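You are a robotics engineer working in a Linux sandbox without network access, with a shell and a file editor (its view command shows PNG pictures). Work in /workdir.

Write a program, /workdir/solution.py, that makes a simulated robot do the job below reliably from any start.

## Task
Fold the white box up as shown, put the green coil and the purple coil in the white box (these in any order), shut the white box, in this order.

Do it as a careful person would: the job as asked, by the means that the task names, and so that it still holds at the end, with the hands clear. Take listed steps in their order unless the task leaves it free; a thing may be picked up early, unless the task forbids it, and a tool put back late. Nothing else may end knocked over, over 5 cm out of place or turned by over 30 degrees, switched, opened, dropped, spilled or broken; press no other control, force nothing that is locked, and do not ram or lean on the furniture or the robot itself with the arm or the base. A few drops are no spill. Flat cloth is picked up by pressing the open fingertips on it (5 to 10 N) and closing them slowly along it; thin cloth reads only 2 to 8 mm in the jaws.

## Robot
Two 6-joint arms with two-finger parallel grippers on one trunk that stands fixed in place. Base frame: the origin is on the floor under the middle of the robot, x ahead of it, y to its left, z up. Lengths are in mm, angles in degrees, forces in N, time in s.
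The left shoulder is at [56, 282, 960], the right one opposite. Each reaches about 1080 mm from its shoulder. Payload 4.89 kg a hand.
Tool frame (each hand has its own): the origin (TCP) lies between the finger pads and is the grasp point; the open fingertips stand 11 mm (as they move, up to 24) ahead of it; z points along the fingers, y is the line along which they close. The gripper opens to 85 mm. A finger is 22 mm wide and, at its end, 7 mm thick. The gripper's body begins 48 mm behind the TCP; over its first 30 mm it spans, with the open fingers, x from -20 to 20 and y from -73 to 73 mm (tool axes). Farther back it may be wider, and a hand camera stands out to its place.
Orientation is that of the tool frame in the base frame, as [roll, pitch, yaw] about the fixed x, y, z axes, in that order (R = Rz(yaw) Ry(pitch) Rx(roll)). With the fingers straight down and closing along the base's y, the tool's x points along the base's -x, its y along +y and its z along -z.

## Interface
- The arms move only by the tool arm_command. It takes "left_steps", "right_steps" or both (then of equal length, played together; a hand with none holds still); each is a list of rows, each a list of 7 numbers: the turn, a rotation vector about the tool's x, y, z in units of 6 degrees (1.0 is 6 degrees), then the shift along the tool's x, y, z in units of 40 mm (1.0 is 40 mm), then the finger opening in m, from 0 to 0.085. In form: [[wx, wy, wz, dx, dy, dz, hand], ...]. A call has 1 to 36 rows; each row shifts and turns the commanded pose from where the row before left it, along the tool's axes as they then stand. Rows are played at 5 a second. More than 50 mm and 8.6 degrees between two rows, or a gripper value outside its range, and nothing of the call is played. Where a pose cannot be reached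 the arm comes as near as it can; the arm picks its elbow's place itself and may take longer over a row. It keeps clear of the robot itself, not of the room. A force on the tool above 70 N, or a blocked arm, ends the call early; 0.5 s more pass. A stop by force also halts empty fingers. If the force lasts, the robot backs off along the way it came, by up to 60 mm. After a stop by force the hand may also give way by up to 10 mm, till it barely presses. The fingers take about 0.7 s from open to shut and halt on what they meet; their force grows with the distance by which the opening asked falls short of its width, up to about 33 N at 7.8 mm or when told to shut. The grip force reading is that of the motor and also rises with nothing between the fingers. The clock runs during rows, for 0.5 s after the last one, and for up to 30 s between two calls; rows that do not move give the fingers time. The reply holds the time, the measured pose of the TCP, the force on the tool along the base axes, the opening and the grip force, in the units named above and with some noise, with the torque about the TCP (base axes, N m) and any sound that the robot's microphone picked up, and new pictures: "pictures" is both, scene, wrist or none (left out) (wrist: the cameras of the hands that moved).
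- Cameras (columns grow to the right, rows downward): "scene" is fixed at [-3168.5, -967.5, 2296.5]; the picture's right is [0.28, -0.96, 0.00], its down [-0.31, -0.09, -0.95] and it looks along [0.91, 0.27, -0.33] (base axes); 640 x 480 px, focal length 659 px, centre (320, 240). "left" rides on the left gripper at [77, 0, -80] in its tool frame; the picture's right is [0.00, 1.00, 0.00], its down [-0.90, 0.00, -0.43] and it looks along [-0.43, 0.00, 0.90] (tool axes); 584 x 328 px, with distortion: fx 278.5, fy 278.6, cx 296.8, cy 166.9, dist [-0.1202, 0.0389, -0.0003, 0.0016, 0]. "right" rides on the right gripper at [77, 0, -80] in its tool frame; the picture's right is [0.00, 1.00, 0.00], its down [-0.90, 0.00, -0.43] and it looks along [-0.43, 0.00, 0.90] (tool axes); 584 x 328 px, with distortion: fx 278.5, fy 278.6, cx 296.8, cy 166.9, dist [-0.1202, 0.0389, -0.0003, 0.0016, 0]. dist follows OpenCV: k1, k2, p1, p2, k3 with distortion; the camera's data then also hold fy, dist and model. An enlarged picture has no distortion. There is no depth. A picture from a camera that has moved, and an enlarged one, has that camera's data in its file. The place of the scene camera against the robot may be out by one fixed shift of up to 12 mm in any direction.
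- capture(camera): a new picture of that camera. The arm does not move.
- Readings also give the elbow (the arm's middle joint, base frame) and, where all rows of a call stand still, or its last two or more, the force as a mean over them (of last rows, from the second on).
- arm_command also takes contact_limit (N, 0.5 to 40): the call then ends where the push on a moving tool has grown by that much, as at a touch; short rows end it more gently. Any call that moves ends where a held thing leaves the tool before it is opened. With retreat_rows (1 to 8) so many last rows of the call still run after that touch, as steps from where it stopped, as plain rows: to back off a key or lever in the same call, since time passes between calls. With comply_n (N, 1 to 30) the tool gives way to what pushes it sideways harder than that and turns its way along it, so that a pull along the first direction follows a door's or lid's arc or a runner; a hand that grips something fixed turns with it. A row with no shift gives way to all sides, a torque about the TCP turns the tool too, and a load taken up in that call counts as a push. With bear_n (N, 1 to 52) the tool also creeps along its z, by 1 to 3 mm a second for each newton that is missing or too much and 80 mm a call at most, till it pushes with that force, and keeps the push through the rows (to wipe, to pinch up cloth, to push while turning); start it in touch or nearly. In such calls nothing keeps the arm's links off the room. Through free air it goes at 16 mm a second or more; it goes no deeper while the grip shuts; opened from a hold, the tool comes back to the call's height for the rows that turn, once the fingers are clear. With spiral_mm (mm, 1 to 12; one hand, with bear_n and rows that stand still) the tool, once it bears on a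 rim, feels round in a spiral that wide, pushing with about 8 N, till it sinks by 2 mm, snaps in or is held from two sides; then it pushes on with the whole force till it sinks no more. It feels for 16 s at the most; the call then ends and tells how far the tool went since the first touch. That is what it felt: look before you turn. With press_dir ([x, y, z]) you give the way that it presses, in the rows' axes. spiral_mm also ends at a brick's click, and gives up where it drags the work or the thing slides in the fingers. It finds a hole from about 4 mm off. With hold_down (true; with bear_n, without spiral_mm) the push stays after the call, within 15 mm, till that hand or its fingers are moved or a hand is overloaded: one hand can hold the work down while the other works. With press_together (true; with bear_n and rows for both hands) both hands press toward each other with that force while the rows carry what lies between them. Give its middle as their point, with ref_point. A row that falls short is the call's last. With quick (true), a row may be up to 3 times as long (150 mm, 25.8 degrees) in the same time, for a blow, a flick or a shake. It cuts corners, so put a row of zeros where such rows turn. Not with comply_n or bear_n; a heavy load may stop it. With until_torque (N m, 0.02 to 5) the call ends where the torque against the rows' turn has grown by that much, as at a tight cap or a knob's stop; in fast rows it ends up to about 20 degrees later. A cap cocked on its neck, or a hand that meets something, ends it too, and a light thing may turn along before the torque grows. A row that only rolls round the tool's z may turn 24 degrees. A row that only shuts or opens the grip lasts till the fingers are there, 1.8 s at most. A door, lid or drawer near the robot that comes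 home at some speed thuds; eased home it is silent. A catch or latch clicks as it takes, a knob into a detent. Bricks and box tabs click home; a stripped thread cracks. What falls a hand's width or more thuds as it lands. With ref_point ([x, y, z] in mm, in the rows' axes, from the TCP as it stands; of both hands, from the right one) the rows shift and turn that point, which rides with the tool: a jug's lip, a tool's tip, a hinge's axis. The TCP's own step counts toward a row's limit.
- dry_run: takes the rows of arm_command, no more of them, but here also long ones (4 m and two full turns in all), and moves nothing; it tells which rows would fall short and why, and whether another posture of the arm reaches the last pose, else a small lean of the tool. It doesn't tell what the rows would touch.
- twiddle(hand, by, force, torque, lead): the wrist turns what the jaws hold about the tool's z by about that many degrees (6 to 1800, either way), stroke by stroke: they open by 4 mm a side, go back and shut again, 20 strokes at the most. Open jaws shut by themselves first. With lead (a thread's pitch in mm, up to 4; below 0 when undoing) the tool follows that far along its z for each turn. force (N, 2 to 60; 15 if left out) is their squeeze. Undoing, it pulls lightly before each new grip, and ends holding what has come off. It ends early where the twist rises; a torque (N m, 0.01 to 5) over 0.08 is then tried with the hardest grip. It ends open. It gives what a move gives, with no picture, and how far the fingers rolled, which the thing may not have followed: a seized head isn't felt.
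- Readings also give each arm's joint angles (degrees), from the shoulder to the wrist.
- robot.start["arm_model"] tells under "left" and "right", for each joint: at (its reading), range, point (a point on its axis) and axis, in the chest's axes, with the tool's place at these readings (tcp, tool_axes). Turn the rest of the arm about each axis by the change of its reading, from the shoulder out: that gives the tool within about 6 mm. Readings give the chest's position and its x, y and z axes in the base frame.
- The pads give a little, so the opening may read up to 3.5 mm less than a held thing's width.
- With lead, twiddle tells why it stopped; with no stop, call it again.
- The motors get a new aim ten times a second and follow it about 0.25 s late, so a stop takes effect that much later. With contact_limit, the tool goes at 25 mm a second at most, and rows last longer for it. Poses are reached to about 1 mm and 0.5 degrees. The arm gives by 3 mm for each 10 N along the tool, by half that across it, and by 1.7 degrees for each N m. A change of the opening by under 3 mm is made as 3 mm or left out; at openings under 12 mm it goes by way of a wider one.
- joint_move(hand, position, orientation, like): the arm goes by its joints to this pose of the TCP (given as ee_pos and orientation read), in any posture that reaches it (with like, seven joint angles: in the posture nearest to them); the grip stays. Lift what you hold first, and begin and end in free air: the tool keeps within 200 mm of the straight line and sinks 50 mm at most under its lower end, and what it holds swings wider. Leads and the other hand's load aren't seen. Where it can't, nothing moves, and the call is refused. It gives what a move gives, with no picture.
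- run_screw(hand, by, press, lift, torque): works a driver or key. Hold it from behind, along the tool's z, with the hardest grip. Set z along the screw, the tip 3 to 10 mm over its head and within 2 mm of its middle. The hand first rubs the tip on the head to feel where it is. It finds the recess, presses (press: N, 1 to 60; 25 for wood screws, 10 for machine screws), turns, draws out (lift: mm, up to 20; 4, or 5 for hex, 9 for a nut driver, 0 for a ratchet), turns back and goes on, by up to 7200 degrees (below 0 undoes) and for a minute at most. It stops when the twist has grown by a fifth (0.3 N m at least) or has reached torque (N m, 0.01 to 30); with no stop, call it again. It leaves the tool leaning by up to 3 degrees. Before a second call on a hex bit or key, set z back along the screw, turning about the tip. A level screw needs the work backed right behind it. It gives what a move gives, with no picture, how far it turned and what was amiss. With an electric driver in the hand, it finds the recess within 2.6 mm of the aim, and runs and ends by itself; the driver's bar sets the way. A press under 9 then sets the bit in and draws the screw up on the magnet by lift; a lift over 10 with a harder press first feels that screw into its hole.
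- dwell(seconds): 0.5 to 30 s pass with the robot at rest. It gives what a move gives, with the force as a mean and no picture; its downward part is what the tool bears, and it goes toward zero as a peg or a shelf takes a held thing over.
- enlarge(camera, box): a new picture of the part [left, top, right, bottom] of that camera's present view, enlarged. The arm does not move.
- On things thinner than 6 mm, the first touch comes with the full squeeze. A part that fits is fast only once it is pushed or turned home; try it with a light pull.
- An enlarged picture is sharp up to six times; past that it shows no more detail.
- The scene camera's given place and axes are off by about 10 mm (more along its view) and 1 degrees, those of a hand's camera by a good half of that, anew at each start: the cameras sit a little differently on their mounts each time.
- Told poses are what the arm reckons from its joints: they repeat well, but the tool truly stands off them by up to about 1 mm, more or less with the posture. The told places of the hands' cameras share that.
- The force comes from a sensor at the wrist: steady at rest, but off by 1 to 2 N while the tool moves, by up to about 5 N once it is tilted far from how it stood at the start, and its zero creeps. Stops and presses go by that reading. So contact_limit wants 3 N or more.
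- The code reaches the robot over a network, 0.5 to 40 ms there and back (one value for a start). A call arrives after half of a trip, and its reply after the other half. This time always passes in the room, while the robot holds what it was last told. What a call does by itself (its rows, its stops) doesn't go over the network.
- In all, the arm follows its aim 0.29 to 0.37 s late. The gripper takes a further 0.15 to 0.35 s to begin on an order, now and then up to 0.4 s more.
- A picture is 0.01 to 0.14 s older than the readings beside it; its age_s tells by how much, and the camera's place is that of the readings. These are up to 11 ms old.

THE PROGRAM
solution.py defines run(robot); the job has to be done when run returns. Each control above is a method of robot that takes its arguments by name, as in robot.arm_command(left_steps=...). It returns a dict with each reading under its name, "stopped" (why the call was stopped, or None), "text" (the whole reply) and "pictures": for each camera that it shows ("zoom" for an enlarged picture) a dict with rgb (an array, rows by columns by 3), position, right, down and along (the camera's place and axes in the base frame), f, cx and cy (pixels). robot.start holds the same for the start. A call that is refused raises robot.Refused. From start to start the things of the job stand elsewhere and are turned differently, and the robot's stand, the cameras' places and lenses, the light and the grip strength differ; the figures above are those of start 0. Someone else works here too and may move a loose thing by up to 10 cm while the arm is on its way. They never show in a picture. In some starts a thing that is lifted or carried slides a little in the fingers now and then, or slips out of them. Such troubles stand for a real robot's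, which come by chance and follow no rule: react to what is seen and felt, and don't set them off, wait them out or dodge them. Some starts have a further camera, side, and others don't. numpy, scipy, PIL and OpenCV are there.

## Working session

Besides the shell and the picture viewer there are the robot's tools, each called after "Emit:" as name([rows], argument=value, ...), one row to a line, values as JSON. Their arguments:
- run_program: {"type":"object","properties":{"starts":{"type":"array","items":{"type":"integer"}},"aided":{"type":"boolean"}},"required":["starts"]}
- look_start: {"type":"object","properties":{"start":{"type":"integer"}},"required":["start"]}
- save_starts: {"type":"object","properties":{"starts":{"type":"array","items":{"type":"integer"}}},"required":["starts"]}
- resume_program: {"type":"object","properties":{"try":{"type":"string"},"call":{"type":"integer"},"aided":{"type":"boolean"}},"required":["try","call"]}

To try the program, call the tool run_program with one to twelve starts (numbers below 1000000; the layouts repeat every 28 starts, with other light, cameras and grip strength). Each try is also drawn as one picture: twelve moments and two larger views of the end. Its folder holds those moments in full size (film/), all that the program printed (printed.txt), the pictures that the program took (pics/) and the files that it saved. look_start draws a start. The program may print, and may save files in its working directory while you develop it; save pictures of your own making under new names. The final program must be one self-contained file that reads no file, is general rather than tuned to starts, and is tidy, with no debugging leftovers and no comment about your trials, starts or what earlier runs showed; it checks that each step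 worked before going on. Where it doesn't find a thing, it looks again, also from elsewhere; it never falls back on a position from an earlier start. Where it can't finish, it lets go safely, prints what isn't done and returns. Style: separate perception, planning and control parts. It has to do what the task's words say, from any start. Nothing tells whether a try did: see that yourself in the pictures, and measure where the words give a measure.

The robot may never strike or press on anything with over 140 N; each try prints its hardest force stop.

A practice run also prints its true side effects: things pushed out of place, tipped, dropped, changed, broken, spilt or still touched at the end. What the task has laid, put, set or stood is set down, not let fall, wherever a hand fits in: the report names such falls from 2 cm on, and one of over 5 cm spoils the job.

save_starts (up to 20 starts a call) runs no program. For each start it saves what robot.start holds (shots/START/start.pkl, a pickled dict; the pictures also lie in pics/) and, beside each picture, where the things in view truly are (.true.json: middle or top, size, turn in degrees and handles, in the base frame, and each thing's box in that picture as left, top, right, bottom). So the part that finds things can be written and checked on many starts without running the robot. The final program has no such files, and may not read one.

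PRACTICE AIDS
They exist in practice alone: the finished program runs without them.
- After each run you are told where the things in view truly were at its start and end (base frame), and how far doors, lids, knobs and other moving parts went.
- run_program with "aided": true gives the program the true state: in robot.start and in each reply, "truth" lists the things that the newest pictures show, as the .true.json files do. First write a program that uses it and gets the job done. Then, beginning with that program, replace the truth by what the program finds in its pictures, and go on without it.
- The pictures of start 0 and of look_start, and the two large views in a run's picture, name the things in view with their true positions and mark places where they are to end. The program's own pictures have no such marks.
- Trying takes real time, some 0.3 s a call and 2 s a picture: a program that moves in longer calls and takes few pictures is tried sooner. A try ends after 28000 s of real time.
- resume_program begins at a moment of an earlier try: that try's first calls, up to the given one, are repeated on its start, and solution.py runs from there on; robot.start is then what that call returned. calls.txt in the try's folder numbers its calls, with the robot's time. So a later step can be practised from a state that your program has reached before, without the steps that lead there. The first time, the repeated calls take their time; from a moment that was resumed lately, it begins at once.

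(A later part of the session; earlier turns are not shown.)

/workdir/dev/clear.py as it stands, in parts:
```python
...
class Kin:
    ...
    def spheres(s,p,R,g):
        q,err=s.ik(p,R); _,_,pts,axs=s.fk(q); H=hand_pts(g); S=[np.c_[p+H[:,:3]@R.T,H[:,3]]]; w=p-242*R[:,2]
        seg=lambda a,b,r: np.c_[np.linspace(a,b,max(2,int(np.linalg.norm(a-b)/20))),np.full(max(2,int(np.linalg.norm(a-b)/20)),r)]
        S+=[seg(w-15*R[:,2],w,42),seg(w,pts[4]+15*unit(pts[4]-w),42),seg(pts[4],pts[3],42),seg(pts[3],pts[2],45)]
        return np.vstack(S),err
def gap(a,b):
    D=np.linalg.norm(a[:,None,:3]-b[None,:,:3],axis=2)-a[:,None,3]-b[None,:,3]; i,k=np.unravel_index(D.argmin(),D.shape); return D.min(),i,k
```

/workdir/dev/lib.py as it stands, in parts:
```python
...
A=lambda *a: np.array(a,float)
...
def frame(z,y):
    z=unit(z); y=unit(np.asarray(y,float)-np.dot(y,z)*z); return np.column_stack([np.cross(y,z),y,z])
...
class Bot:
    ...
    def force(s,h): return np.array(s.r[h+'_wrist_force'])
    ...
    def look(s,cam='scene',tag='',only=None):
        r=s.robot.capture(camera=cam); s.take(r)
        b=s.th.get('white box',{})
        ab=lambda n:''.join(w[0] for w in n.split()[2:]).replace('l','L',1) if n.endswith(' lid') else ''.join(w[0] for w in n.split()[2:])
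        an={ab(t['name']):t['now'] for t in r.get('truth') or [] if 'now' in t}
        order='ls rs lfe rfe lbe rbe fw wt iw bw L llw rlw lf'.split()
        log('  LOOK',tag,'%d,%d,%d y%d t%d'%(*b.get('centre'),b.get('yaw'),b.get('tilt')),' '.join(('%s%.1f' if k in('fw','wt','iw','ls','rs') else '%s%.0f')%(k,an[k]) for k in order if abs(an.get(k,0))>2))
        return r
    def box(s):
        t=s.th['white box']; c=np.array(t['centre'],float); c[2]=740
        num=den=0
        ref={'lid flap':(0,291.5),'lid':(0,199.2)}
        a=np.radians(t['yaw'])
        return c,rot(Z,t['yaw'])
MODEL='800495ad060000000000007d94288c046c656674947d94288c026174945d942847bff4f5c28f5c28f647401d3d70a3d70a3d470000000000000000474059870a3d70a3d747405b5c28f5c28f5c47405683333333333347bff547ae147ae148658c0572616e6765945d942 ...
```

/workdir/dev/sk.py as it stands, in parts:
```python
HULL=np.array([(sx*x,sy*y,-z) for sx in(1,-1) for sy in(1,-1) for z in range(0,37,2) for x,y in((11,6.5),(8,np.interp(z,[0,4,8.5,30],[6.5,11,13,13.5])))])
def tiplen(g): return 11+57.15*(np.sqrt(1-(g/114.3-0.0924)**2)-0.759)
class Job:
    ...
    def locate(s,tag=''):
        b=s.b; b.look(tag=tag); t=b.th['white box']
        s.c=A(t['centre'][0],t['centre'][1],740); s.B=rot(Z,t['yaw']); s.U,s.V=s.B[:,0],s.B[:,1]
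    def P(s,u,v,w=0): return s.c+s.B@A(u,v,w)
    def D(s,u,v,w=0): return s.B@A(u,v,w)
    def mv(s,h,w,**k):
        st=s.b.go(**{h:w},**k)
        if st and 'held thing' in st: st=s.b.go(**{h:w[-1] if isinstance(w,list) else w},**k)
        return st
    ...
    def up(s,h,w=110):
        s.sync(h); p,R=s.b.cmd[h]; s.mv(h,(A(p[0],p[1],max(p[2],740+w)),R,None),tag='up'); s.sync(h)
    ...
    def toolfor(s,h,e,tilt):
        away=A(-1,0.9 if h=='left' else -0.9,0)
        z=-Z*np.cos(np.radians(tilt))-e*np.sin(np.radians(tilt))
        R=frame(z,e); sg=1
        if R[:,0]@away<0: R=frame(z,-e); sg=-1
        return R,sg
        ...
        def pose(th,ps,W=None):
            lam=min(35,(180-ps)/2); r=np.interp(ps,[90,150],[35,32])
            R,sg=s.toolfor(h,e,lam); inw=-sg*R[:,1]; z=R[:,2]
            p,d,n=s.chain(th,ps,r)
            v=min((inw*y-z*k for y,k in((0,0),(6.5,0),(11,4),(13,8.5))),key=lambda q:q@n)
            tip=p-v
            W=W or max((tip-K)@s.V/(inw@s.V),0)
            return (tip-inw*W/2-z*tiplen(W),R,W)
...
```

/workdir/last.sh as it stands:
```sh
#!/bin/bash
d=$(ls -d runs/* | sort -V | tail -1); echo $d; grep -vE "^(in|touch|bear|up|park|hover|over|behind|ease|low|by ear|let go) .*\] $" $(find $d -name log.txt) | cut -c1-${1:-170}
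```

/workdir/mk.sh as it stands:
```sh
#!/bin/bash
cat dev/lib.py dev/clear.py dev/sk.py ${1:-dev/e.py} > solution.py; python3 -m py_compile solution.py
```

```bash
cd /workdir; ./last.sh 200
```

```text
runs/038_start2
  LOOK  674,80,742 y-1 t0 ls91.4 rs91.3 lbe84 rbe83 fw89.5 wt93.0 iw86.2
away t=310 L p[680.4, 410.1, 889.6] e[0.6, 0.2, -0.4] F[0.0, 0.2, 0.4] o34.0 | oF[0.1, -0.1, 0.1] 
touch t=325 L p[705.1, 384.7, 766.1] e[0.0, 0.0, 0.0] F[0.4, 0.3, 0.8] o34.0 | oF[-7.8, -6.6, 36.3] stopped in row 6 (left hand): the force on the tool changed by as much
lift t=335 L p[705.6, 358.9, 798.6] e[1.0, 4.6, 4.2] F[0.4, 11.0, 8.3] o35.6 | oF[-6.7, -7.1, 35.5] 
  LOOK  673,79,742 y-2 t0 ls91.4 rs91.3 fw89.5 wt93.0 iw86.2 lf22
push t=344 L p[702.0, 301.6, 773.9] e[-0.9, 0.0, 0.6] F[-0.6, 0.4, 3.1] o34.0 | oF[-6.7, -6.5, 34.0] 
  LOOK max 672,79,742 y-2 t0 ls91.4 rs91.3 fw89.5 wt93.0 iw86.2 lf167
  LOOK  672,79,742 y-2 t0 ls91.4 rs91.3 fw89.5 wt93.0 iw86.2 lf96
touch t=363 L p[785.7, 304.0, 765.9] e[0.0, 0.0, 0.0] F[0.7, 1.2, 1.8] o34.0 | oF[-6.1, -5.7, 33.9] stopped in row 7 (left hand): the force on the tool changed by as much
lift t=373 L p[760.8, 306.6, 799.3] e[3.5, 2.1, 4.4] F[10.5, 5.7, 6.4] o35.6 | oF[-6.8, -4.4, 33.8] 
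  LOOK  675,80,742 y-1 t0 ls91.4 rs91.2 fw89.5 wt93.0 iw86.2 rlw23 lf96
push t=381 L p[702.3, 304.8, 776.0] e[0.9, 0.2, 1.0] F[1.9, 0.5, 3.2] o34.5 | oF[-6.0, -4.2, 33.6] 
  LOOK max 675,81,742 y-1 t0 ls91.4 rs91.2 fw89.5 wt93.0 iw86.2 rlw164 lf96
  LOOK  675,81,742 y-1 t0 ls91.4 rs91.2 fw89.5 wt93.0 iw86.2 rlw98 lf96
away t=398 L p[578.9, 341.6, 860.9] e[0.3, -0.1, 0.9] F[0.2, 0.7, 0.2] o34.0 | oF[-5.8, -3.9, 33.6] 
lift t=425 L p[600.0, 309.7, 793.5] e[-2.3, 0.4, -0.2] F[-4.6, 0.7, 1.1] o34.7 | oF[2.9, -3.0, 33.1] 
  LOOK  676,81,742 y-2 t0 ls91.4 rs91.5 lbe84 rbe87 fw89.5 wt92.9 iw86.3 llw25 rlw98 lf96
push t=434 L p[653.5, 308.8, 774.9] e[-1.0, 0.4, -0.1] F[0.0, 0.9, 0.9] o34.0 | oF[2.8, -2.9, 33.2] 
  LOOK max 676,81,742 y-2 t0 ls91.4 rs91.5 lbe84 rbe87 fw89.5 wt92.9 iw86.3 llw15 rlw98 lf96
  LOOK  676,81,742 y-2 t0 ls91.4 rs91.5 lbe84 rbe88 fw89.5 wt92.9 iw86.3 llw15 rlw98
```

```bash
cd /workdir; cat >> dev/sk.py <<'E'
    def fold(s,h,H,e,L,a1,table=True,N=13,g=34,dwell=8):
        b=s.b; R,sg=s.toolfor(h,e,5 if table else 12); T=A(0,sg*g/2,tiplen(g)); at=lambda p,R=R:(p-R@T,R,g)
        s.up(h)
        s.mv(h,[at(H+e*(L+8)+Z*90),at(H+e*(L+8)+Z*6)],tag='over')
        if table: s.mv(h,at(H+e*(L+8)-Z*6),tag='touch',contact_limit=4,step=1.5)
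        else: s.mv(h,at(H+e*(L+8)-Z*4),tag='low')
        f0=b.force(h)@e; d=9
        for i in range(8):
            s.mv(h,(b.cmd[h][0]-e*d,R,g),hold=2,step=2.5,tag='in')
            f=b.force(h)@e-f0
            if f>N-2: break
            d=(N-f)/3.0 if f>2.5 else 4
        p0=b.cmd[h][0]; squeeze=(b.pose(h)[0]-p0)@e
        Lr=L-squeeze-1; r=L-10; R0=s.toolfor(h,e,0)[0]
        W=[(p0-e*(L-squeeze)+Lr*(e*np.cos(t)+Z*np.sin(t)),R,g) for t in np.radians(np.arange(4,49,4))]
        z0=(W[-1][0]+R@T-H)[2]
        def pt(a):
            t=np.radians(a)
            if a<=90: return H+e*(L*np.cos(t)+1.5*np.sin(t))+Z*max(z0,1.5+L*np.sin(t)-(L-r))
            return H+e*(r*np.cos(t)+1.5*np.sin(t))+Z*(1.5+r*np.sin(t)-1.5*np.cos(t))
        s.mv(h,W+[at(pt(a),R0) for a in np.linspace(62,a1,14)],hold=2,tag='fold')
        if dwell: s.robot.dwell(seconds=dwell); s.b.look(tag='max')
        s.mv(h,[at(pt(a),R0) for a in np.linspace(a1,75,8)],tag='ease')
        s.up(h,90)
E
grep -n "" runs/038_start2/calls.txt | sed -n '228,240p' | tr '\n' ';'; grep -nE "^(bear|over)" runs/038_start2/log.txt | cut -c1-60
```

```text
228:228 393.6 s arm_command;229:229 393.6 s capture;230:230 397.6 s arm_command;231:231 398.9 s arm_command;232:232 402.0 s arm_command;233:233 404.5 s arm_command;234:234 405.4 s arm_command;235:235 409.9 s arm_command;236:236 410.8 s arm_command;237:237 412.8 s arm_command;238:238 414.2 s arm_command;239:239 415.8 s arm_command;240:240 417.1 s arm_command;7:bear t=320 R p[627.6, 214.7, 768.6] e[0.0, 0.0, 0.0] F[-7.
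9:over t=324 L p[704.3, 385.1, 770.6] e[-0.0, -0.5, -0.4] F[
25:over t=361 L p[785.7, 304.1, 771.1] e[-0.3, 1.0, 0.1] F[0
43:bear t=404 R p[707.3, 214.1, 765.8] e[0.0, 0.0, 0.0] F[-9
45:over t=410 L p[562.7, 309.8, 773.8] e[-0.2, -0.2, -0.2] F
```

```bash
cd /workdir; cat >> dev/sk.py <<'E'
    def lidpt(s,bw,ld,r,n,u=0):
        d=lambda a: s.D(0,np.cos(np.radians(a)),np.sin(np.radians(a)))
        return s.P(u,76.5,1.5)+51.2*d(bw)+r*d(bw+ld)+n*d(bw+ld+90)
    def leanV(s,deg):
        t=np.radians(deg); z=-Z*np.cos(t)-s.V*np.sin(t); R=frame(z,s.U)
        return R if R[:,0]@(s.V*np.cos(t)-Z*np.sin(t))>0 else frame(z,-s.U)
    def pinch_front(s,h,u=40,lean=0):
        t=np.radians(lean); R=frame(-Z*np.cos(t)+s.U*np.sin(t),s.V); at=lambda w,g:(s.P(u,-73.1,w)-R@A(0,0,24.5),R,g)
        s.up(h); s.mv(h,[at(110,30),at(18,30)],tag='over'); s.mv(h,at(18,0),hold=5,tag='pinch')
    def raise_lid(s,h):
        def pose(bw,g,back=0):
            R=s.leanV(55-bw); return (s.lidpt(bw,0,85,22,-69)-R[:,2]*(12+back),R,g)
        s.up(h); p=pose(0,24,50)
        s.mv(h,[(p[0]+50*Z,p[1],24),p,pose(0,24)],tag='over'); s.mv(h,pose(0,0),hold=5,tag='pinch'); s.b.look()
        for a in (0,30,60):
            s.mv(h,[pose(t,0) for t in np.linspace(a,a+30,6)[1:]],hold=2,tag='raise'); s.b.look()
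        s.robot.dwell(seconds=6)
        s.mv(h,[pose(t,0) for t in np.linspace(90,55,6)[1:]],hold=2,tag='ease'); s.b.look()
        s.mv(h,pose(55,24),hold=4,tag='open'); s.mv(h,pose(55,24,60),tag='off'); s.b.look()
    def lidtool(s,bw,ld,r,u=0):
        R=s.leanV(np.clip(108-bw-ld,0,60)); n=s.lidpt(bw,ld,0,-1)-s.lidpt(bw,ld,0,0); hull=HULL@R.T; k=(hull@n).argmin()
        q=hull[k]-s.U*(hull[k]@s.U)
        return (s.lidpt(bw,ld,r,-1.5,u)-q-R[:,2]*24.5,R,0)
E
cat > dev/e.py <<'E'
def run(robot):
    j=Job(robot); j.locate(); s=j; b=j.b; h='left'
    s.fold(h,s.P(-72,228,0),-s.U,43,165,table=False); b.look()
    s.up('right',130); s.locate()
    s.pinch_front('right'); b.look()
    s.raise_lid(h)
    p=s.lidtool(40,0,60)
    s.mv(h,[(s.P(-69,330,230),s.leanV(20),0),(s.P(0,340,110),p[1],0),p],tag='behind'); b.look()
    for a,c in(((40,0),(65,5)),((65,5),(90,20))):
        s.mv(h,[s.lidtool(*x,60) for x in np.linspace(a,c,6)[1:]],hold=2,tag='lid'); b.look()
E
./mk.sh
```

```text
(no output)
```

Emit:
resume_program(try="038_start2", call=233, aided=true)

```text
start 2: the program ran to its end; ended at 454 s after 30 calls; force stops 0; side effects: strap box front is still touched; strap box inner is still touched; picture: runs/039_start2/film.png
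truly, at the start (base frame, mm): white box middle [804.0, 107.0, 741.0], turned -2.0 degrees; coil middle [717.0, -217.0, 752.0], turned 16.0 degrees; white box inside top [804.0, 109.0, 743.0], turned -2.0 degrees; coil middle [910.0, -164.0, 752.0], turned 82.0 degrees; white box left lid wing middle [720.0, 312.0, 741.0], turned to 0.0 degrees (shut 90.0, open 0.0); white box left back ear middle [706.0, 212.0, 741.0], turned to 0.0 degrees (shut 90.0, open 0.0); white box left side middle [702.0, 111.0, 741.0], turned to -0.0 degrees (shut 90.0, open 0.0); white box lid middle [812.0, 306.0, 741.0], turned to 0.0 degrees (shut 90.0, open 0.0); white box back wall middle [808.0, 209.0, 741.0], turned to -0.0 degrees (shut 90.0, open 0.0); white box lid flap middle [815.0, 398.0, 741.0], turned to 0.0 degrees (shut 90.0, open 0.0); white box left front ear middle [699.0, 8.0, 741.0], turned to -0.0 degrees (shut 90.0, open 0.0); white box right lid wing middle [903.0, 306.0, 741.0], turned to 0.0 degrees (shut 90.0, open 0.0); white box right back ear middle [910.0, 205.0, 741.0], turned to 0.0 degrees (shut 90.0, open 0.0); white box inner wall middle [798.0, -53.0, 741.0], turned to 0.0 degrees (shut 90.0, open 0.0); white box wall top middle [799.0, -24.0, 741.0], turned to -0.0 degrees (shut 90.0, open 0.0)
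truly, at the end (base frame, mm): white box middle [668.0, 71.0, 742.0], turned -16.0 degrees; coil middle [717.0, -217.0, 752.0], turned 16.0 degrees; white box inside top [668.0, 72.0, 743.0], turned -16.0 degrees; coil middle [910.0, -164.0, 752.0], turned 82.0 degrees; white box wall top middle [648.0, 0.0, 792.0], turned to 92.7 degrees (shut 90.0, open 0.0); white box front wall middle [647.0, -3.0, 767.0], turned to 89.7 degrees (shut 90.0, open 0.0); white box inner wall middle [649.0, 3.0, 767.0], turned to 87.9 degrees (shut 90.0, open 0.0); white box right side middle [741.0, 50.0, 767.0], turned to 91.5 degrees (shut 90.0, open 0.0); white box left back ear middle [643.0, 157.0, 766.0], turned to 83.5 degrees (shut 90.0, open 0.0); white box left side middle [595.0, 92.0, 767.0], turned to 91.4 degrees (shut 90.0, open 0.0); white box right back ear middle [735.0, 131.0, 766.0], turned to 83.5 degrees (shut 90.0, open 0.0); white box left lid wing middle [638.0, 290.0, 750.0], turned to 24.8 degrees (shut 90.0, open 0.0); white box back wall middle [696.0, 169.0, 742.0], turned to 0.0 degrees (shut 90.0, open 0.0); white box lid middle [723.0, 262.0, 742.0], turned to 0.0 degrees (shut 90.0, open 0.0); white box lid flap middle [742.0, 327.0, 762.0], turned to 99.6 degrees (shut 90.0, open 0.0); white box right lid wing middle [791.0, 246.0, 761.0], turned to 97.5 degrees (shut 90.0, open 0.0)
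truly, parts that move: white box left lid wing turns from 90 (shut) to 0 (open) degrees: 0 at the start, 0 to 57.9 on the way, 24.8 at the end; white box left back ear turns from 90 (shut) to 0 (open) degrees: 0 at the start, 0 to 83.6 on the way, 83.5 at the end; white box left side turns from 90 (shut) to 0 (open) degrees: -0 at the start, -0 to 91.4 on the way, 91.4 at the end; white box lid turns from 90 (shut) to 0 (open) degrees: 0 at the start, 0 to 0.5 on the way, 0 at the end; white box back wall turns from 90 (shut) to 0 (open) degrees: -0 at the start, -1.3 to -0 on the way, 0 at the end; white box lid flap turns from 90 (shut) to 0 (open) degrees: 0 at the start, 0 to 166.8 on the way, 99.6 at the end; white box left front ear turns from 90 (shut) to 0 (open) degrees: -0 at the start, -0 to -0 on the way, -0 at the end; white box right lid wing turns from 90 (shut) to 0 (open) degrees: 0 at the start, 0 to 163.7 on the way, 97.5 at the end
```

```bash
cd /workdir; ./last.sh 170 | sed 's/ls9.*iw8[0-9.]*//'
```

```text
runs/039_start2
  LOOK  675,81,742 y-1 t0  rlw98 lf96
fold t=420 L p[582.8, 312.7, 767.4] e[0.0, 0.0, 0.0] F[-3.3, 2.4, -0.9] o34.5 | oF[-0.1, -1.8, 33.8] stopped in row 4 (left hand): the held thing left the tool; the comma
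fold t=422 L p[654.5, 310.1, 777.4] e[-1.0, 0.7, 2.4] F[-5.7, 2.5, 3.5] o34.7 | oF[11.4, -11.9, 34.2] 
  LOOK max 670,70,742 y-16 t0  llw58 rlw98
  LOOK  670,70,742 y-16 t0  llw32 rlw98 lf96
  LOOK  668,71,742 y-16 t0  llw32 rlw98 lf96
pinch t=442 R p[685.3, -10.2, 782.4] e[-1.0, 0.1, -0.1] F[0.2, 0.1, 0.3] o9.7 | oF[-0.1, 1.0, 0.2] 
  LOOK  668,71,742 y-16 t0  llw32 rlw98 lf96
pinch t=450 L p[663.6, 299.9, 772.0] e[0.6, -4.0, 1.6] F[3.9, -10.1, 8.1] o0.0 | oF[-1.4, 9.4, 0.3] 
  LOOK  666,75,742 y-15 t1  llw25 rlw98 lf140
raise t=452 L p[653.0, 270.8, 839.7] e[-0.6, -0.4, 0.2] F[0.4, 0.8, -0.9] o0.0 | oF[0.5, 0.0, 0.2] 
  LOOK  668,71,742 y-16 t0  llw25 rlw98 lf100
raise t=454 L p[635.3, 208.7, 881.7] e[-0.7, -1.0, -0.7] F[0.3, 1.4, 0.2] o0.0 | oF[0.3, 0.1, 0.2] 
  LOOK  668,71,742 y-16 t0  llw25 rlw98 lf100
   !! gap -5 miss 0 raise
```

```bash
cd /workdir; mkdir -p src old; mv dev/lib.py dev/sk.py dev/e.py old/; grep -o "^MODEL=.*" old/lib.py > dev/model.py
cat > src/a_geometry.py <<'E'
"""Fold a mailer box from its flat blank, put two coils in it and shut it.

Parts: geometry (box and hand), control (arm motion), perception (pictures),
skills (single handgrips) and the plan that strings them together.
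Lengths are in mm, angles in degrees, forces in N.
"""
import re
from collections import namedtuple

import cv2
import numpy as np
from scipy.optimize import least_squares
from scipy.spatial.transform import Rotation

# ---------------------------------------------------------------- geometry

X, Y, Z = np.eye(3)
Pose = namedtuple("Pose", "p R grip")


class Failure(Exception):
    """A step that did not work."""


def vec(*values):
    return np.array(values, float)


def unit(v):
    return v / np.linalg.norm(v)


def sin(degrees):
    return np.sin(np.radians(degrees))


def cos(degrees):
    return np.cos(np.radians(degrees))


def turn(axis, degrees):
    return Rotation.from_rotvec(unit(axis) * np.radians(degrees)).as_matrix()


def tool_axes(along, camera_side):
    """Tool axes with the fingers along one direction and the camera toward another."""
    z = unit(along)
    x = unit(camera_side - (camera_side @ z) * z)
    return np.column_stack([x, np.cross(z, x), z])


def leaning(toward, degrees):
    """Direction of the fingers of a hand that leans from the upright toward a side."""
    return -Z * cos(degrees) - unit(toward) * sin(degrees)


def finger_reach(grip):
    """How far the fingertips stand ahead of the TCP at an opening."""
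    return 11 + 57.15 * (np.sqrt(1 - (grip / 114.3 - 0.0924) ** 2) - 0.759)


def tips_at(point, R, grip=0):
    """The pose that puts the middle between the fingertips on a point."""
    return Pose(point - R[:, 2] * finger_reach(grip), R, grip)


def shifted(pose, by, grip=None):
    return Pose(pose.p + by, pose.R, pose.grip if grip is None else grip)


# Outline of the shut fingers in tool axes, from the middle of their tips.
FINGER_HULL = np.array([(sx * x, sy * y, -z) for sx in (1, -1) for sy in (1, -1) for z in range(0, 37, 2)
                        for x, y in ((11, 6.5), (8, np.interp(z, [0, 4, 8.5, 30], [6.5, 11, 13, 13.5])))])


def touching(point, normal, R):
    """The pose in which the shut fingers touch a face at a point, from the side of its normal."""
    hull = FINGER_HULL @ R.T
    depth = hull @ normal
    nearest = hull[depth < depth.min() + 0.2]
    return tips_at(point - nearest[(nearest @ R[:, 2]).argmax()], R)


class BoxFrame:
    """The box on the table: origin under the base's middle, v toward the lid, w up."""

    def __init__(self, x, y, z, yaw):
        self.origin, self.yaw, self.axes = vec(x, y, z), yaw, turn(Z, yaw)
        self.U, self.V = self.axes[:, 0], self.axes[:, 1]

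    def at(self, u, v, w=0):
        return self.origin + self.axes @ vec(u, v, w)

    def way(self, u, v, w=0):
        return self.axes @ vec(u, v, w)
E
cat > src/b_control.py <<'E'

# ----------------------------------------------------------------- control

HANDS = ("left", "right")
ROWS_PER_CALL = 36


class Arms:
    """Moves the hands along paths of base-frame poses and keeps the latest readings."""

    def __init__(self, robot):
        self.robot = robot
        self.readings = robot.start
        self.aim = {hand: self.pose(hand) for hand in HANDS}
        self.sounds = ""

    def pose(self, hand):
        R = Rotation.from_euler("xyz", self.readings[hand + "_orientation"], degrees=True).as_matrix()
        return Pose(vec(*self.readings[hand + "_ee_pos"]), R, self.opening(hand))

    def opening(self, hand):
        return float(np.clip(self.readings[hand + "_opening"], 0, 85))

    def force(self, hand):
        return vec(*self.readings.get(hand + "_mean force", self.readings[hand + "_wrist_force"]))

    def resync(self, hand):
        """Takes the measured pose as the commanded one, as it is in free air or after a stop."""
        self.aim[hand] = self.pose(hand)._replace(grip=self.aim[hand].grip)

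    def wait(self, seconds):
        self.note(self.robot.dwell(seconds=seconds))

    def note(self, reply):
        self.readings = reply
        self.sounds += " " + str(reply.get("heard") or "")

    @staticmethod
    def subdivide(start, path, step, swing):
        """The path cut into steps of at most so many mm and degrees."""
        poses = []
        for goal in path:
            rotation = Rotation.from_matrix(start.R.T @ goal.R).as_rotvec()
            size = max(np.linalg.norm(goal.p - start.p) / step, np.degrees(np.linalg.norm(rotation)) / swing)
            count = max(1, int(np.ceil(size - 1e-6)))
            for t in np.arange(1, count + 1) / count:
                poses.append(Pose(start.p + t * (goal.p - start.p),
                                  start.R @ Rotation.from_rotvec(t * rotation).as_matrix(), goal.grip))
            start = goal
        return poses

    @staticmethod
    def rows(start, poses):
        rows = []
        for pose in poses:
            rotation = np.degrees(Rotation.from_matrix(start.R.T @ pose.R).as_rotvec()) / 6
            shift = start.R.T @ (pose.p - start.p) / 40
            rows.append([float(x) for x in (*rotation, *shift, np.clip(pose.grip, 0, 85) / 1000)])
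            start = pose
        return rows

    def move(self, hand, *path, step=30, swing=6, settle=0, **options):
        """Follows the path. Returns why it was stopped, or None.

        The robot also stops when it believes that a held thing has left the fingers,
        which card sliding along them sets off; the rest of the path is then played on.
        """
        poses = self.subdivide(self.aim[hand], path, step, swing)
        poses += [poses[-1]] * settle
        for _ in range(20):
            part = poses[:ROWS_PER_CALL]
            self.note(self.robot.arm_command(**{hand + "_steps": self.rows(self.aim[hand], part)}, **options))
            self.aim[hand] = part[-1]
            stopped, done = self.readings["stopped"], len(part)
            if stopped:
                for each in HANDS:
                    self.resync(each)
                if "held thing" not in stopped:
                    return stopped
                row = re.search(r"row (\d+)", stopped)
                done = min(int(row.group(1)), len(poses) - 1) if row else 0
            poses = self.subdivide(self.aim[hand], poses[done:], 45, 8)
            if not poses:
                return None
        raise Failure(f"the {hand} hand keeps being stopped")

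    def go(self, hand, *path, **options):
        """A move that must not be stopped."""
        stopped = self.move(hand, *path, **options)
        if stopped:
            raise Failure(f"the {hand} hand was stopped: {stopped}")

    def arrive(self, hand, *path, **options):
        """A move through free air whose end is checked and trimmed."""
        self.go(hand, *path, **options)
        goal = path[-1]
        for _ in range(3):
            pose = self.pose(hand)
            error = np.linalg.norm(pose.p - goal.p) + 100 * Rotation.from_matrix(pose.R.T @ goal.R).magnitude()
            if error < 2.5:
                return
            self.resync(hand)
            self.go(hand, goal, settle=2)
        if error > 8:
            raise Failure(f"the {hand} hand cannot reach {np.round(goal.p)}")

    def set_grip(self, hand, grip):
        self.go(hand, self.aim[hand]._replace(grip=grip), settle=3)

    def press(self, hand, newtons, *path, keep=False, **options):
        """Bears down with a force, on the spot or along a path; with keep, the push stays on."""
        aim = self.aim[hand]
        options.setdefault("settle", 0 if path else 7)
        if keep:
            options["hold_down"] = True
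        self.go(hand, *(path or [aim]), bear_n=newtons, press_dir=[float(x) for x in aim.R.T @ -Z], **options)
        self.resync(hand)

    def rise(self, hand, height):
        """Lifts the hand straight up till its TCP is at least at a height."""
        for _ in range(2):
            self.resync(hand)
            missing = height - self.aim[hand].p[2]
            if missing > 5:
                self.go(hand, shifted(self.aim[hand], missing * Z))
        self.resync(hand)
E
cat > dev/debug.py <<'E'

import json, pickle, sys
LOG=open('log.txt','w')
def log(*a): print(*a,file=LOG); LOG.flush()
def f1(v): return '['+','.join('%.1f'%x for x in v)+']'
A=vec; rot=turn; Rot=Rotation
def frame(z,y):
    z=unit(z); y=unit(y-(y@z)*z); return np.column_stack([np.cross(y,z),y,z])
TH={}
def take(r):
    for t in r.get('truth') or []: TH[t['name']]=t
_move=Arms.move; _init=Arms.__init__; KIN={}
def dinit(s,robot):
    _init(s,robot); m=robot.start.get('arm_model') or pickle.loads(bytes.fromhex(MODEL))
    for h in HANDS: KIN[h]=Kin(m[h],vec(0,0,960))
    take(robot.start)
def caller():
    f=sys._getframe(2)
    while f.f_code.co_name in('go','arrive','dmove'): f=f.f_back
    return '%s:%d'%(f.f_code.co_name,f.f_lineno)
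NCALL=[0]; ABORT=[True]
def dmove(s,hand,*path,**k):
    tag=caller(); other=HANDS[hand=='left']; o=s.pose(other); So=KIN[other].spheres(o.p,o.R,o.grip)[0]; worst=1e9; miss=0
    P=s.subdivide(s.aim[hand],path,k.get('step',30),k.get('swing',6))
    for q in P[::2]+P[-1:]:
        S,e=KIN[hand].spheres(q.p,q.R,q.grip); worst=min(worst,gap(S,So)[0]); miss=max(miss,e)
    if worst<20 or miss>2: log('   !! gap %.0f miss %.0f'%(worst,miss),tag)
    if worst<0 and ABORT[0]: raise SystemExit
    n=len(s.sounds); st=_move(s,hand,*path,**k); take(s.readings); p=s.pose(hand)
    log(tag,'t=%.0f'%s.readings['time'],hand[0].upper(),'p'+f1(p.p),'e'+f1(p.p-s.aim[hand].p),'F'+f1(s.force(hand)),'o%.1f'%p.grip,'| oF'+f1(s.force(other)),(st or '')[:60],s.sounds[n:].strip())
    return st
Arms.move=dmove; Arms.__init__=dinit
def peek(arms,tag='',cam='scene',only=None):
    r=arms.robot.capture(camera=cam); take(r); b=TH.get('white box')
    if not b: return
    ab=lambda n:''.join(w[0] for w in n.split()[2:]).replace('l','L',1) if n.endswith(' lid') else ''.join(w[0] for w in n.split()[2:])
    an={ab(t['name']):t['now'] for t in r.get('truth') or [] if 'now' in t}
    order=(only or 'ls rs lfe rfe lbe rbe fw wt iw bw L llw rlw lf').split()
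    log('  LOOK',tag,'%d,%d,%d y%d t%d'%(*b.get('centre'),b.get('yaw'),b.get('tilt')),' '.join('%s%.0f'%(k,an[k]) for k in order if abs(an.get(k,0))>2))
    return BoxFrame(*b['centre'][:2],740,b['yaw'])
E
sed -i 's/tl=11+57.15\*.*0.759)$/tl=finger_reach(g)/' dev/clear.py
cat > mk.sh <<'E'
#!/bin/bash
cat src/*.py dev/model.py dev/clear.py dev/debug.py ${1:-dev/e.py} > solution.py; python3 -m py_compile solution.py
E
cat > last.sh <<'E'
#!/bin/bash
d=$(ls -d runs/* | sort -V | tail -1); echo $d; grep -vE "^(rise|set_grip|${2:-zzz}):.*\] *$" $d/log.txt | cut -c1-${1:-170}
E
cat > src/d_skills.py <<'E'

# ------------------------------------------------------------------ skills

CLEAR = 120  # TCP height over the table at which a hand passes over the open box


class Skills:
    """Single handgrips on the box, whose present place is self.box."""

    def __init__(self, arms):
        self.arms, self.box = arms, None

    def lift_clear(self, hand, height=CLEAR):
        self.arms.rise(hand, self.box.origin[2] + height)

    def come_down(self, hand, pose, height=CLEAR, **options):
        """Rises, crosses over at a safe height and comes straight down to a pose."""
        self.lift_clear(hand, height)
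        above = shifted(pose, max(0, self.box.origin[2] + height - pose.p[2]) * Z)
        self.arms.arrive(hand, above)
        self.arms.go(hand, pose, **options)

    def hold_down(self, hand, point, R, newtons=35):
        """Pins the card to the table with the shut fingers."""
        self.come_down(hand, tips_at(point + 14 * Z, R))
        self.arms.press(hand, newtons, keep=True)

    def fold(self, hand, hinge, outward, length, angle, R, on_table=True):
        """Folds a flat panel over: lifts its edge by friction, pushes it on and lets the crease set."""
        arms, lead = self.arms, abs((FINGER_HULL[0] @ R.T) @ outward)
        beside = lambda gap, w: tips_at(hinge + outward * (gap + lead) + w * Z, R)
        self.come_down(hand, beside(length + 8, 6))
        if on_table:
            arms.move(hand, beside(length + 8, -6), contact_limit=4, step=1.5)
        else:
            arms.go(hand, beside(length + 8, -3), settle=2)
        zero, advance = arms.force(hand) @ outward, 9
        for _ in range(8):
            arms.go(hand, shifted(arms.aim[hand], -advance * outward), step=2.5, settle=2)
            squeeze = arms.force(hand) @ outward - zero
            if squeeze > 11:
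                break
            advance = (13 - squeeze) / 3 if squeeze > 2.5 else 4
        else:
            raise Failure("no card edge where one should be")
        start, edge = arms.aim[hand], arms.pose(hand).p
        give = (edge - start.p) @ outward
        hinge = hinge + outward * ((edge + R[:, 2] * finger_reach(0) - hinge) @ outward - lead - length)
        radius, lever = length - give - 1, length - 10
        lift = [shifted(start, outward * (radius * cos(a) - radius - 1) + Z * radius * sin(a)) for a in range(4, 49, 4)]
        level = lift[-1].p[2] + R[2, 2] * finger_reach(0) - hinge[2]

        def pushing(a):
            if a <= 90:
                return beside(length * cos(a) + 1.5 * sin(a), max(level, length * sin(a) - 8.5))
            return beside(lever * cos(a) + 1.5 * sin(a), 1.5 + lever * sin(a) - 1.5 * cos(a))

        arms.go(hand, *lift, *map(pushing, np.linspace(62, angle, 14)))
        arms.wait(8)
        peek(arms, 'max')
        arms.go(hand, *map(pushing, np.linspace(angle, 75, 8)))
        self.lift_clear(hand)
E
cat > dev/e.py <<'E'
def run(robot):
    arms=Arms(robot); s=Skills(arms); B=s.box=peek(arms)
    s.fold('left',B.at(-72,228),-B.U,43,165,tool_axes(-Z,-B.U),on_table=False); peek(arms)
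E
./mk.sh
```

```text
(no output)
```

Emit:
resume_program(try="038_start2", call=233, aided=true)

```text
start 2: the program ran to its end; ended at 434 s after 15 calls; force stops 0; side effects: strap box lid is still touched; strap box right back ear is still touched; picture: runs/040_start2/film.png
truly, at the start (base frame, mm): white box middle [804.0, 107.0, 741.0], turned -2.0 degrees; coil middle [717.0, -217.0, 752.0], turned 16.0 degrees; white box inside top [804.0, 109.0, 743.0], turned -2.0 degrees; coil middle [910.0, -164.0, 752.0], turned 82.0 degrees; white box left lid wing middle [720.0, 312.0, 741.0], turned to 0.0 degrees (shut 90.0, open 0.0); white box left back ear middle [706.0, 212.0, 741.0], turned to 0.0 degrees (shut 90.0, open 0.0); white box left side middle [702.0, 111.0, 741.0], turned to -0.0 degrees (shut 90.0, open 0.0); white box lid middle [812.0, 306.0, 741.0], turned to 0.0 degrees (shut 90.0, open 0.0); white box back wall middle [808.0, 209.0, 741.0], turned to -0.0 degrees (shut 90.0, open 0.0); white box lid flap middle [815.0, 398.0, 741.0], turned to 0.0 degrees (shut 90.0, open 0.0); white box left front ear middle [699.0, 8.0, 741.0], turned to -0.0 degrees (shut 90.0, open 0.0); white box right lid wing middle [903.0, 306.0, 741.0], turned to 0.0 degrees (shut 90.0, open 0.0); white box right back ear middle [910.0, 205.0, 741.0], turned to 0.0 degrees (shut 90.0, open 0.0); white box inner wall middle [798.0, -53.0, 741.0], turned to 0.0 degrees (shut 90.0, open 0.0); white box wall top middle [799.0, -24.0, 741.0], turned to -0.0 degrees (shut 90.0, open 0.0)
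truly, at the end (base frame, mm): white box middle [676.0, 81.0, 742.0], turned -2.0 degrees; white box inside top [676.0, 83.0, 743.0], turned -2.0 degrees; white box back wall middle [681.0, 183.0, 741.0], turned to -0.0 degrees (shut 90.0, open 0.0); white box right back ear middle [727.0, 154.0, 766.0], turned to 86.3 degrees (shut 90.0, open 0.0); white box lid middle [684.0, 280.0, 741.0], turned to 0.1 degrees (shut 90.0, open 0.0); white box right lid wing middle [754.0, 280.0, 761.0], turned to 97.6 degrees (shut 90.0, open 0.0); white box left back ear middle [632.0, 159.0, 766.0], turned to 83.6 degrees (shut 90.0, open 0.0); white box left lid wing middle [615.0, 286.0, 761.0], turned to 96.9 degrees (shut 90.0, open 0.0); white box lid flap middle [687.0, 349.0, 762.0], turned to 96.4 degrees (shut 90.0, open 0.0); white box right side middle [752.0, 78.0, 767.0], turned to 91.5 degrees (shut 90.0, open 0.0); white box left side middle [601.0, 84.0, 767.0], turned to 91.4 degrees (shut 90.0, open 0.0); white box inner wall middle [674.0, 11.0, 767.0], turned to 86.3 degrees (shut 90.0, open 0.0); white box wall top middle [673.0, 8.0, 792.0], turned to 92.9 degrees (shut 90.0, open 0.0); white box front wall middle [673.0, 4.0, 767.0], turned to 89.5 degrees (shut 90.0, open 0.0); leaflet middle [1068.0, 89.0, 873.0], turned -92.0 degrees
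truly, parts that move: white box left lid wing turns from 90 (shut) to 0 (open) degrees: 0 at the start, 0 to 162.7 on the way, 96.9 at the end; white box left back ear turns from 90 (shut) to 0 (open) degrees: 0 at the start, 0 to 83.6 on the way, 83.6 at the end; white box left side turns from 90 (shut) to 0 (open) degrees: -0 at the start, -0 to 91.4 on the way, 91.4 at the end; white box lid turns from 90 (shut) to 0 (open) degrees: 0 at the start, 0 to 0.1 on the way, 0.1 at the end; white box back wall turns from 90 (shut) to 0 (open) degrees: -0 at the start, -0 to -0 on the way, -0 at the end; white box lid flap turns from 90 (shut) to 0 (open) degrees: 0 at the start, 0 to 96.4 on the way, 96.4 at the end; white box left front ear turns from 90 (shut) to 0 (open) degrees: -0 at the start, -0 to -0 on the way, -0 at the end; white box right lid wing turns from 90 (shut) to 0 (open) degrees: 0 at the start, 0 to 97.6 on the way, 97.6 at the end
```

```bash
cd /workdir; ./last.sh 170
```

```text
runs/040_start2
  LOOK  675,81,742 y-1 t0 ls91 rs92 lbe84 rbe85 fw90 wt93 iw86 rlw98 lf96
come_down:241 t=406 L p[544.6,312.1,859.9] e[-0.4,0.8,-0.1] F[0.3,1.1,0.2] o0.0 | oF[-8.9,-5.0,33.9]  
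come_down:242 t=407 L p[545.0,312.0,770.7] e[0.0,0.7,0.2] F[0.0,0.7,0.5] o0.0 | oF[-9.0,-5.6,34.9]  
fold:257 t=408 L p[544.6,311.5,760.9] e[-0.4,0.2,-0.6] F[0.1,0.8,0.6] o0.0 | oF[-9.0,-5.5,34.4]  
fold:260 t=410 L p[553.6,311.2,760.9] e[-0.4,0.1,-0.6] F[-1.1,1.7,0.5] o0.0 | oF[-8.8,-5.3,34.2]  
fold:260 t=412 L p[556.0,312.4,760.7] e[-2.0,1.3,-0.8] F[-7.9,4.4,0.6] o0.0 | oF[-5.1,-3.6,33.5]  
fold:260 t=413 L p[556.6,312.8,760.7] e[-3.0,1.8,-0.8] F[-8.9,4.7,1.2] o0.0 | oF[-4.0,-3.2,33.3]  
fold:260 t=414 L p[557.4,312.8,760.6] e[-3.6,1.8,-0.9] F[-10.5,5.2,1.8] o0.0 | oF[-2.4,-3.0,33.0]  
fold:260 t=416 L p[557.7,312.7,760.6] e[-4.0,1.7,-0.9] F[-11.6,7.1,2.2] o0.0 | oF[-1.6,-3.1,32.8]  
fold:279 t=422 L p[632.6,310.0,777.3] e[0.5,0.2,1.3] F[-0.7,-0.8,3.9] o0.0 | oF[2.8,-2.1,33.9]  
  LOOK max 676,81,742 y-2 t0 ls91 rs92 lbe84 rbe86 fw90 wt93 iw86 llw163 rlw98 lf96
fold:282 t=432 L p[588.6,310.8,797.4] e[0.5,0.2,-0.2] F[0.7,1.0,0.7] o0.0 | oF[2.7,-2.4,33.7]  
  LOOK  676,81,742 y-2 t0 ls91 rs92 lbe84 rbe86 fw90 wt93 iw86 llw97 rlw98 lf96
```

```bash
cd /workdir; tail -1 runs/040_start2/calls.txt; cat >> src/d_skills.py <<'E'

    def clamp_front(self, hand, u=-28, lean=50):
        """Grips the finished front wall with the hand leaning toward the robot."""
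        box = self.box
        near = box.U * -np.sign(box.U[0])
        R = tool_axes(leaning(near, lean), near - Z)
        pose = tips_at(box.at(0, -73.1, 33) - u * near, R)._replace(grip=30)
        self.come_down(hand, pose, 90)
        self.arms.set_grip(hand, 0)

    def on_lid(self, wall, lid, along, inward, u=0):
        """A point on the lid when the back wall and the lid are folded by these angles."""
        box = self.box
        way = lambda a: box.way(0, cos(a), sin(a))
        return box.at(u, 76.5, 1.5) + 51.2 * way(wall) + along * way(wall + lid) + inward * way(wall + lid + 90)

    def behind_lid(self, lean):
        V = self.box.V
        return tool_axes(leaning(V, lean), V * cos(lean) - Z * sin(lean))

    def raise_lid(self, hand):
        """Stands the back wall and the lid up by the far wing and lets the crease set."""
        arms, u = self.arms, 69 * np.sign(self.box.U[0])

        def holding(wall, grip=0, back=0):
            R = self.behind_lid(50 - wall)
            return Pose(self.on_lid(wall, 0, 85, 22, u) - R[:, 2] * (12 + back), R, grip)

        self.come_down(hand, holding(0, 26, 50))
        arms.go(hand, holding(0, 26))
        arms.set_grip(hand, 0); peek(arms)
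        for a in (0,30,60): arms.go(hand, *map(holding, np.linspace(a+6, a+30, 5))); peek(arms)
        arms.wait(6)
        arms.go(hand, *map(holding, np.linspace(84, 55, 6))); peek(arms)
        arms.set_grip(hand, 26)
        arms.go(hand, holding(55, 26, 70)); peek(arms)

    def pushing_lid(self, wall, lid, along):
        R = self.behind_lid(np.clip(108 - wall - lid, 0, 60))
        outward = self.on_lid(wall, lid, 0, -1) - self.on_lid(wall, lid, 0, 0)
        return touching(self.on_lid(wall, lid, along, -1.5), outward, R)
E
python3 - <<'E'
s=open('src/a_geometry.py').read()
s=s.replace("""    nearest = hull[depth < depth.min() + 0.2]
    return tips_at(point - nearest[(nearest @ R[:, 2]).argmax()], R)""","""    nearest = hull[depth < depth.min() + 0.2]
    reach = nearest @ R[:, 2]
    return tips_at(point - nearest[reach > reach.max() - 0.1].mean(axis=0), R)""")
open('src/a_geometry.py','w').write(s)
E
cat > dev/e.py <<'E'
def run(robot):
    arms=Arms(robot); s=Skills(arms); B=s.box=peek(arms); h='left'
    s.lift_clear('right'); B=s.box=peek(arms)
    s.clamp_front('right'); s.raise_lid(h)
    p=s.pushing_lid(40,0,60)
    arms.go(h,tips_at(B.at(60,320,230),s.behind_lid(20)),tips_at(B.at(0,300,90),p.R),p); peek(arms)
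    for a,c in(((40,0,60),(65,5,60)),((65,5,60),(90,20,60)),((90,20,60),(90,35,80)),((90,35,80),(90,50,110))):
        arms.go(h,*[s.pushing_lid(*x) for x in np.linspace(a,c,6)[1:]],settle=2); peek(arms)
E
./mk.sh
```

```text
248 433.8 s capture
```

Emit:
resume_program(try="040_start2", call=248, aided=true)

```text
start 2: the program crashed; ended at 472 s after 25 calls; force stops 0; side effects: strap box front is still touched; strap box inner is still touched; picture: runs/041_start2/film.png
truly, at the start (base frame, mm): white box middle [804.0, 107.0, 741.0], turned -2.0 degrees; coil middle [717.0, -217.0, 752.0], turned 16.0 degrees; white box inside top [804.0, 109.0, 743.0], turned -2.0 degrees; coil middle [910.0, -164.0, 752.0], turned 82.0 degrees; white box left lid wing middle [720.0, 312.0, 741.0], turned to 0.0 degrees (shut 90.0, open 0.0); white box left back ear middle [706.0, 212.0, 741.0], turned to 0.0 degrees (shut 90.0, open 0.0); white box left side middle [702.0, 111.0, 741.0], turned to -0.0 degrees (shut 90.0, open 0.0); white box lid middle [812.0, 306.0, 741.0], turned to 0.0 degrees (shut 90.0, open 0.0); white box back wall middle [808.0, 209.0, 741.0], turned to -0.0 degrees (shut 90.0, open 0.0); white box lid flap middle [815.0, 398.0, 741.0], turned to 0.0 degrees (shut 90.0, open 0.0); white box left front ear middle [699.0, 8.0, 741.0], turned to -0.0 degrees (shut 90.0, open 0.0); white box right lid wing middle [903.0, 306.0, 741.0], turned to 0.0 degrees (shut 90.0, open 0.0); white box right back ear middle [910.0, 205.0, 741.0], turned to 0.0 degrees (shut 90.0, open 0.0); white box inner wall middle [798.0, -53.0, 741.0], turned to 0.0 degrees (shut 90.0, open 0.0); white box wall top middle [799.0, -24.0,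 741.0], turned to -0.0 degrees (shut 90.0, open 0.0)
truly, at the end (base frame, mm): white box middle [675.0, 82.0, 742.0], turned -2.0 degrees; coil middle [717.0, -217.0, 752.0], turned 16.0 degrees; white box inside top [675.0, 83.0, 743.0], turned -2.0 degrees; coil middle [910.0, -164.0, 752.0], turned 82.0 degrees; white box left front ear middle [626.0, 10.0, 767.0], turned to 89.6 degrees (shut 90.0, open 0.0); white box wall top middle [673.0, 8.0, 792.0], turned to 92.2 degrees (shut 90.0, open 0.0); white box front wall middle [673.0, 5.0, 767.0], turned to 89.7 degrees (shut 90.0, open 0.0); white box inner wall middle [673.0, 12.0, 767.0], turned to 88.3 degrees (shut 90.0, open 0.0); white box left side middle [599.0, 84.0, 767.0], turned to 90.0 degrees (shut 90.0, open 0.0); white box lid flap middle [682.0, 294.0, 878.0], turned to 96.4 degrees (shut 90.0, open 0.0); white box right side middle [752.0, 79.0, 767.0], turned to 90.1 degrees (shut 90.0, open 0.0); white box left back ear middle [630.0, 158.0, 767.0], turned to 86.3 degrees (shut 90.0, open 0.0); white box lid middle [681.0, 253.0, 819.0], turned to -1.1 degrees (shut 90.0, open 0.0); white box right lid wing middle [752.0, 241.0, 836.0], turned to 90.9 degrees (shut 90.0, open 0.0); white box left lid wing middle [611.0, 246.0, 836.0], turned to 96.9 degrees (shut 90.0, open 0.0); white box right back ear middle [726.0, 155.0, 767.0], turned to 86.3 degrees (shut 90.0, open 0.0)
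truly, parts that move: white box left lid wing turns from 90 (shut) to 0 (open) degrees: 0 at the start, 0 to 162.7 on the way, 96.9 at the end; white box left back ear turns from 90 (shut) to 0 (open) degrees: 0 at the start, 0 to 89.6 on the way, 86.3 at the end; white box left side turns from 90 (shut) to 0 (open) degrees: -0 at the start, -0 to 91.4 on the way, 90 at the end; white box lid turns from 90 (shut) to 0 (open) degrees: 0 at the start, -1.3 to 7.2 on the way, -1.1 at the end; white box back wall turns from 90 (shut) to 0 (open) degrees: -0 at the start, -0 to 89.4 on the way, 39.7 at the end; white box lid flap turns from 90 (shut) to 0 (open) degrees: 0 at the start, 0 to 96.4 on the way, 96.4 at the end; white box left front ear turns from 90 (shut) to 0 (open) degrees: -0 at the start, -0 to 89.6 on the way, 89.6 at the end; white box right lid wing turns from 90 (shut) to 0 (open) degrees: 0 at the start, 0 to 97.6 on the way, 90.9 at the end
Traceback (most recent call last):
  File "solution.py", line 412, in run
    arms.go(h,tips_at(B.at(60,320,230),s.behind_lid(20)),tips_at(B.at(0,300,90),p.R),p); peek(arms)
    ~~~~~~~^^^^^^^^^^^^^^^^^^^^^^^^^^^^^^^^^^^^^^^^^^^^^^^^^^^^^^^^^^^^^^^^^^^^^^^^^^^^
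  File "solution.py", line 187, in go
    raise Failure(f"the {hand} hand was stopped: {stopped}")
<run_path>.Failure: the left hand was stopped: stopped in row 16 (left hand): the arm was blocked; the commanded pose is now the measured one
```

```bash
cd /workdir; ./last.sh 170 come_down | sed 's/fw.*iw8[0-9.]*//'
```

```text
runs/041_start2
  LOOK  676,81,742 y-2 t0 ls91 rs92 lbe84 rbe86  llw97 rlw98 lf96
  LOOK  675,81,742 y-2 t0 ls91 rs92 lbe84 rbe84  llw97 rlw98 lf96
raise_lid:314 t=449 L p[751.1,299.6,772.7] e[-0.6,-0.7,1.5] F[1.0,0.4,-1.4] o26.0 | oF[-0.5,2.6,1.7]  
  LOOK  674,82,742 y-1 t0 ls91 rs92 lbe84 rbe84 wt92 iw88 llw97 rlw90 lf96
raise_lid:316 t=453 L p[750.4,266.7,840.8] e[-0.1,0.7,0.9] F[2.1,4.0,-1.7] o2.8 | oF[-2.7,-1.2,2.0]  
  LOOK  674,81,744 y-1 t1 ls90 rs90 lbe84 rbe84 wt93 iw88 bw22 L7 llw97 rlw90 lf96
raise_lid:316 t=455 L p[748.1,202.6,884.1] e[-0.2,0.6,1.8] F[2.0,3.4,0.4] o2.8 | oF[-2.9,0.0,1.1]  
  LOOK  674,81,743 y-1 t1 ls90 rs90 lbe88 rbe88 wt92 iw88 bw57 L2 llw97 rlw91 lf96
raise_lid:316 t=456 L p[745.1,125.8,889.1] e[-0.5,0.5,2.2] F[2.6,3.0,2.5] o2.8 | oF[-3.3,0.8,1.5]  
  LOOK  674,81,743 y-1 t1 ls90 rs90 lbe90 rbe90 wt92 iw88 bw89 llw97 rlw91 lf96
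raise_lid:318 t=465 L p[748.0,213.5,878.9] e[-0.7,-0.6,1.3] F[2.0,1.1,-0.2] o3.2 | oF[-2.4,2.0,1.3]  
  LOOK  674,82,742 y-1 t0 ls90 rs90 lbe88 rbe88 wt92 iw88 bw57 llw97 rlw91 lf96
raise_lid:320 t=468 L p[747.6,208.0,949.0] e[-0.9,0.0,1.6] F[0.2,1.3,0.1] o26.0 | oF[-0.7,2.5,1.4]  
  LOOK  675,82,742 y-2 t0 ls90 rs90 lbe86 rbe86 wt92 iw88 bw40 llw97 rlw91 lf96
run:412 t=472 L p[689.9,401.1,856.7] e[0.0,0.0,0.0] F[1.3,0.0,-1.7] o0.0 | oF[-1.3,1.8,1.5] stopped in row 16 (left hand): the arm was blocked; the comm 
```

```bash
cd /workdir; ls runs/041_start2/film | tr '\n' ' '; python3 - <<'E'
import cv2,glob
f=sorted(glob.glob('runs/041_start2/film/*'))
im=cv2.imread('runs/041_start2/film.png'); print(im.shape)
cv2.imwrite('/tmp/s.png',cv2.hconcat([cv2.imread(f[6]),cv2.imread(f[-1])]))
E
```

```text
00_402s.png 01_430s.png 02_434s.png 03_434s.png 04_436s.png 05_451s.png 06_453s.png 07_455s.png 08_456s.png 09_465s.png 10_468s.png 11_472s.png (1000, 1280, 3)
```

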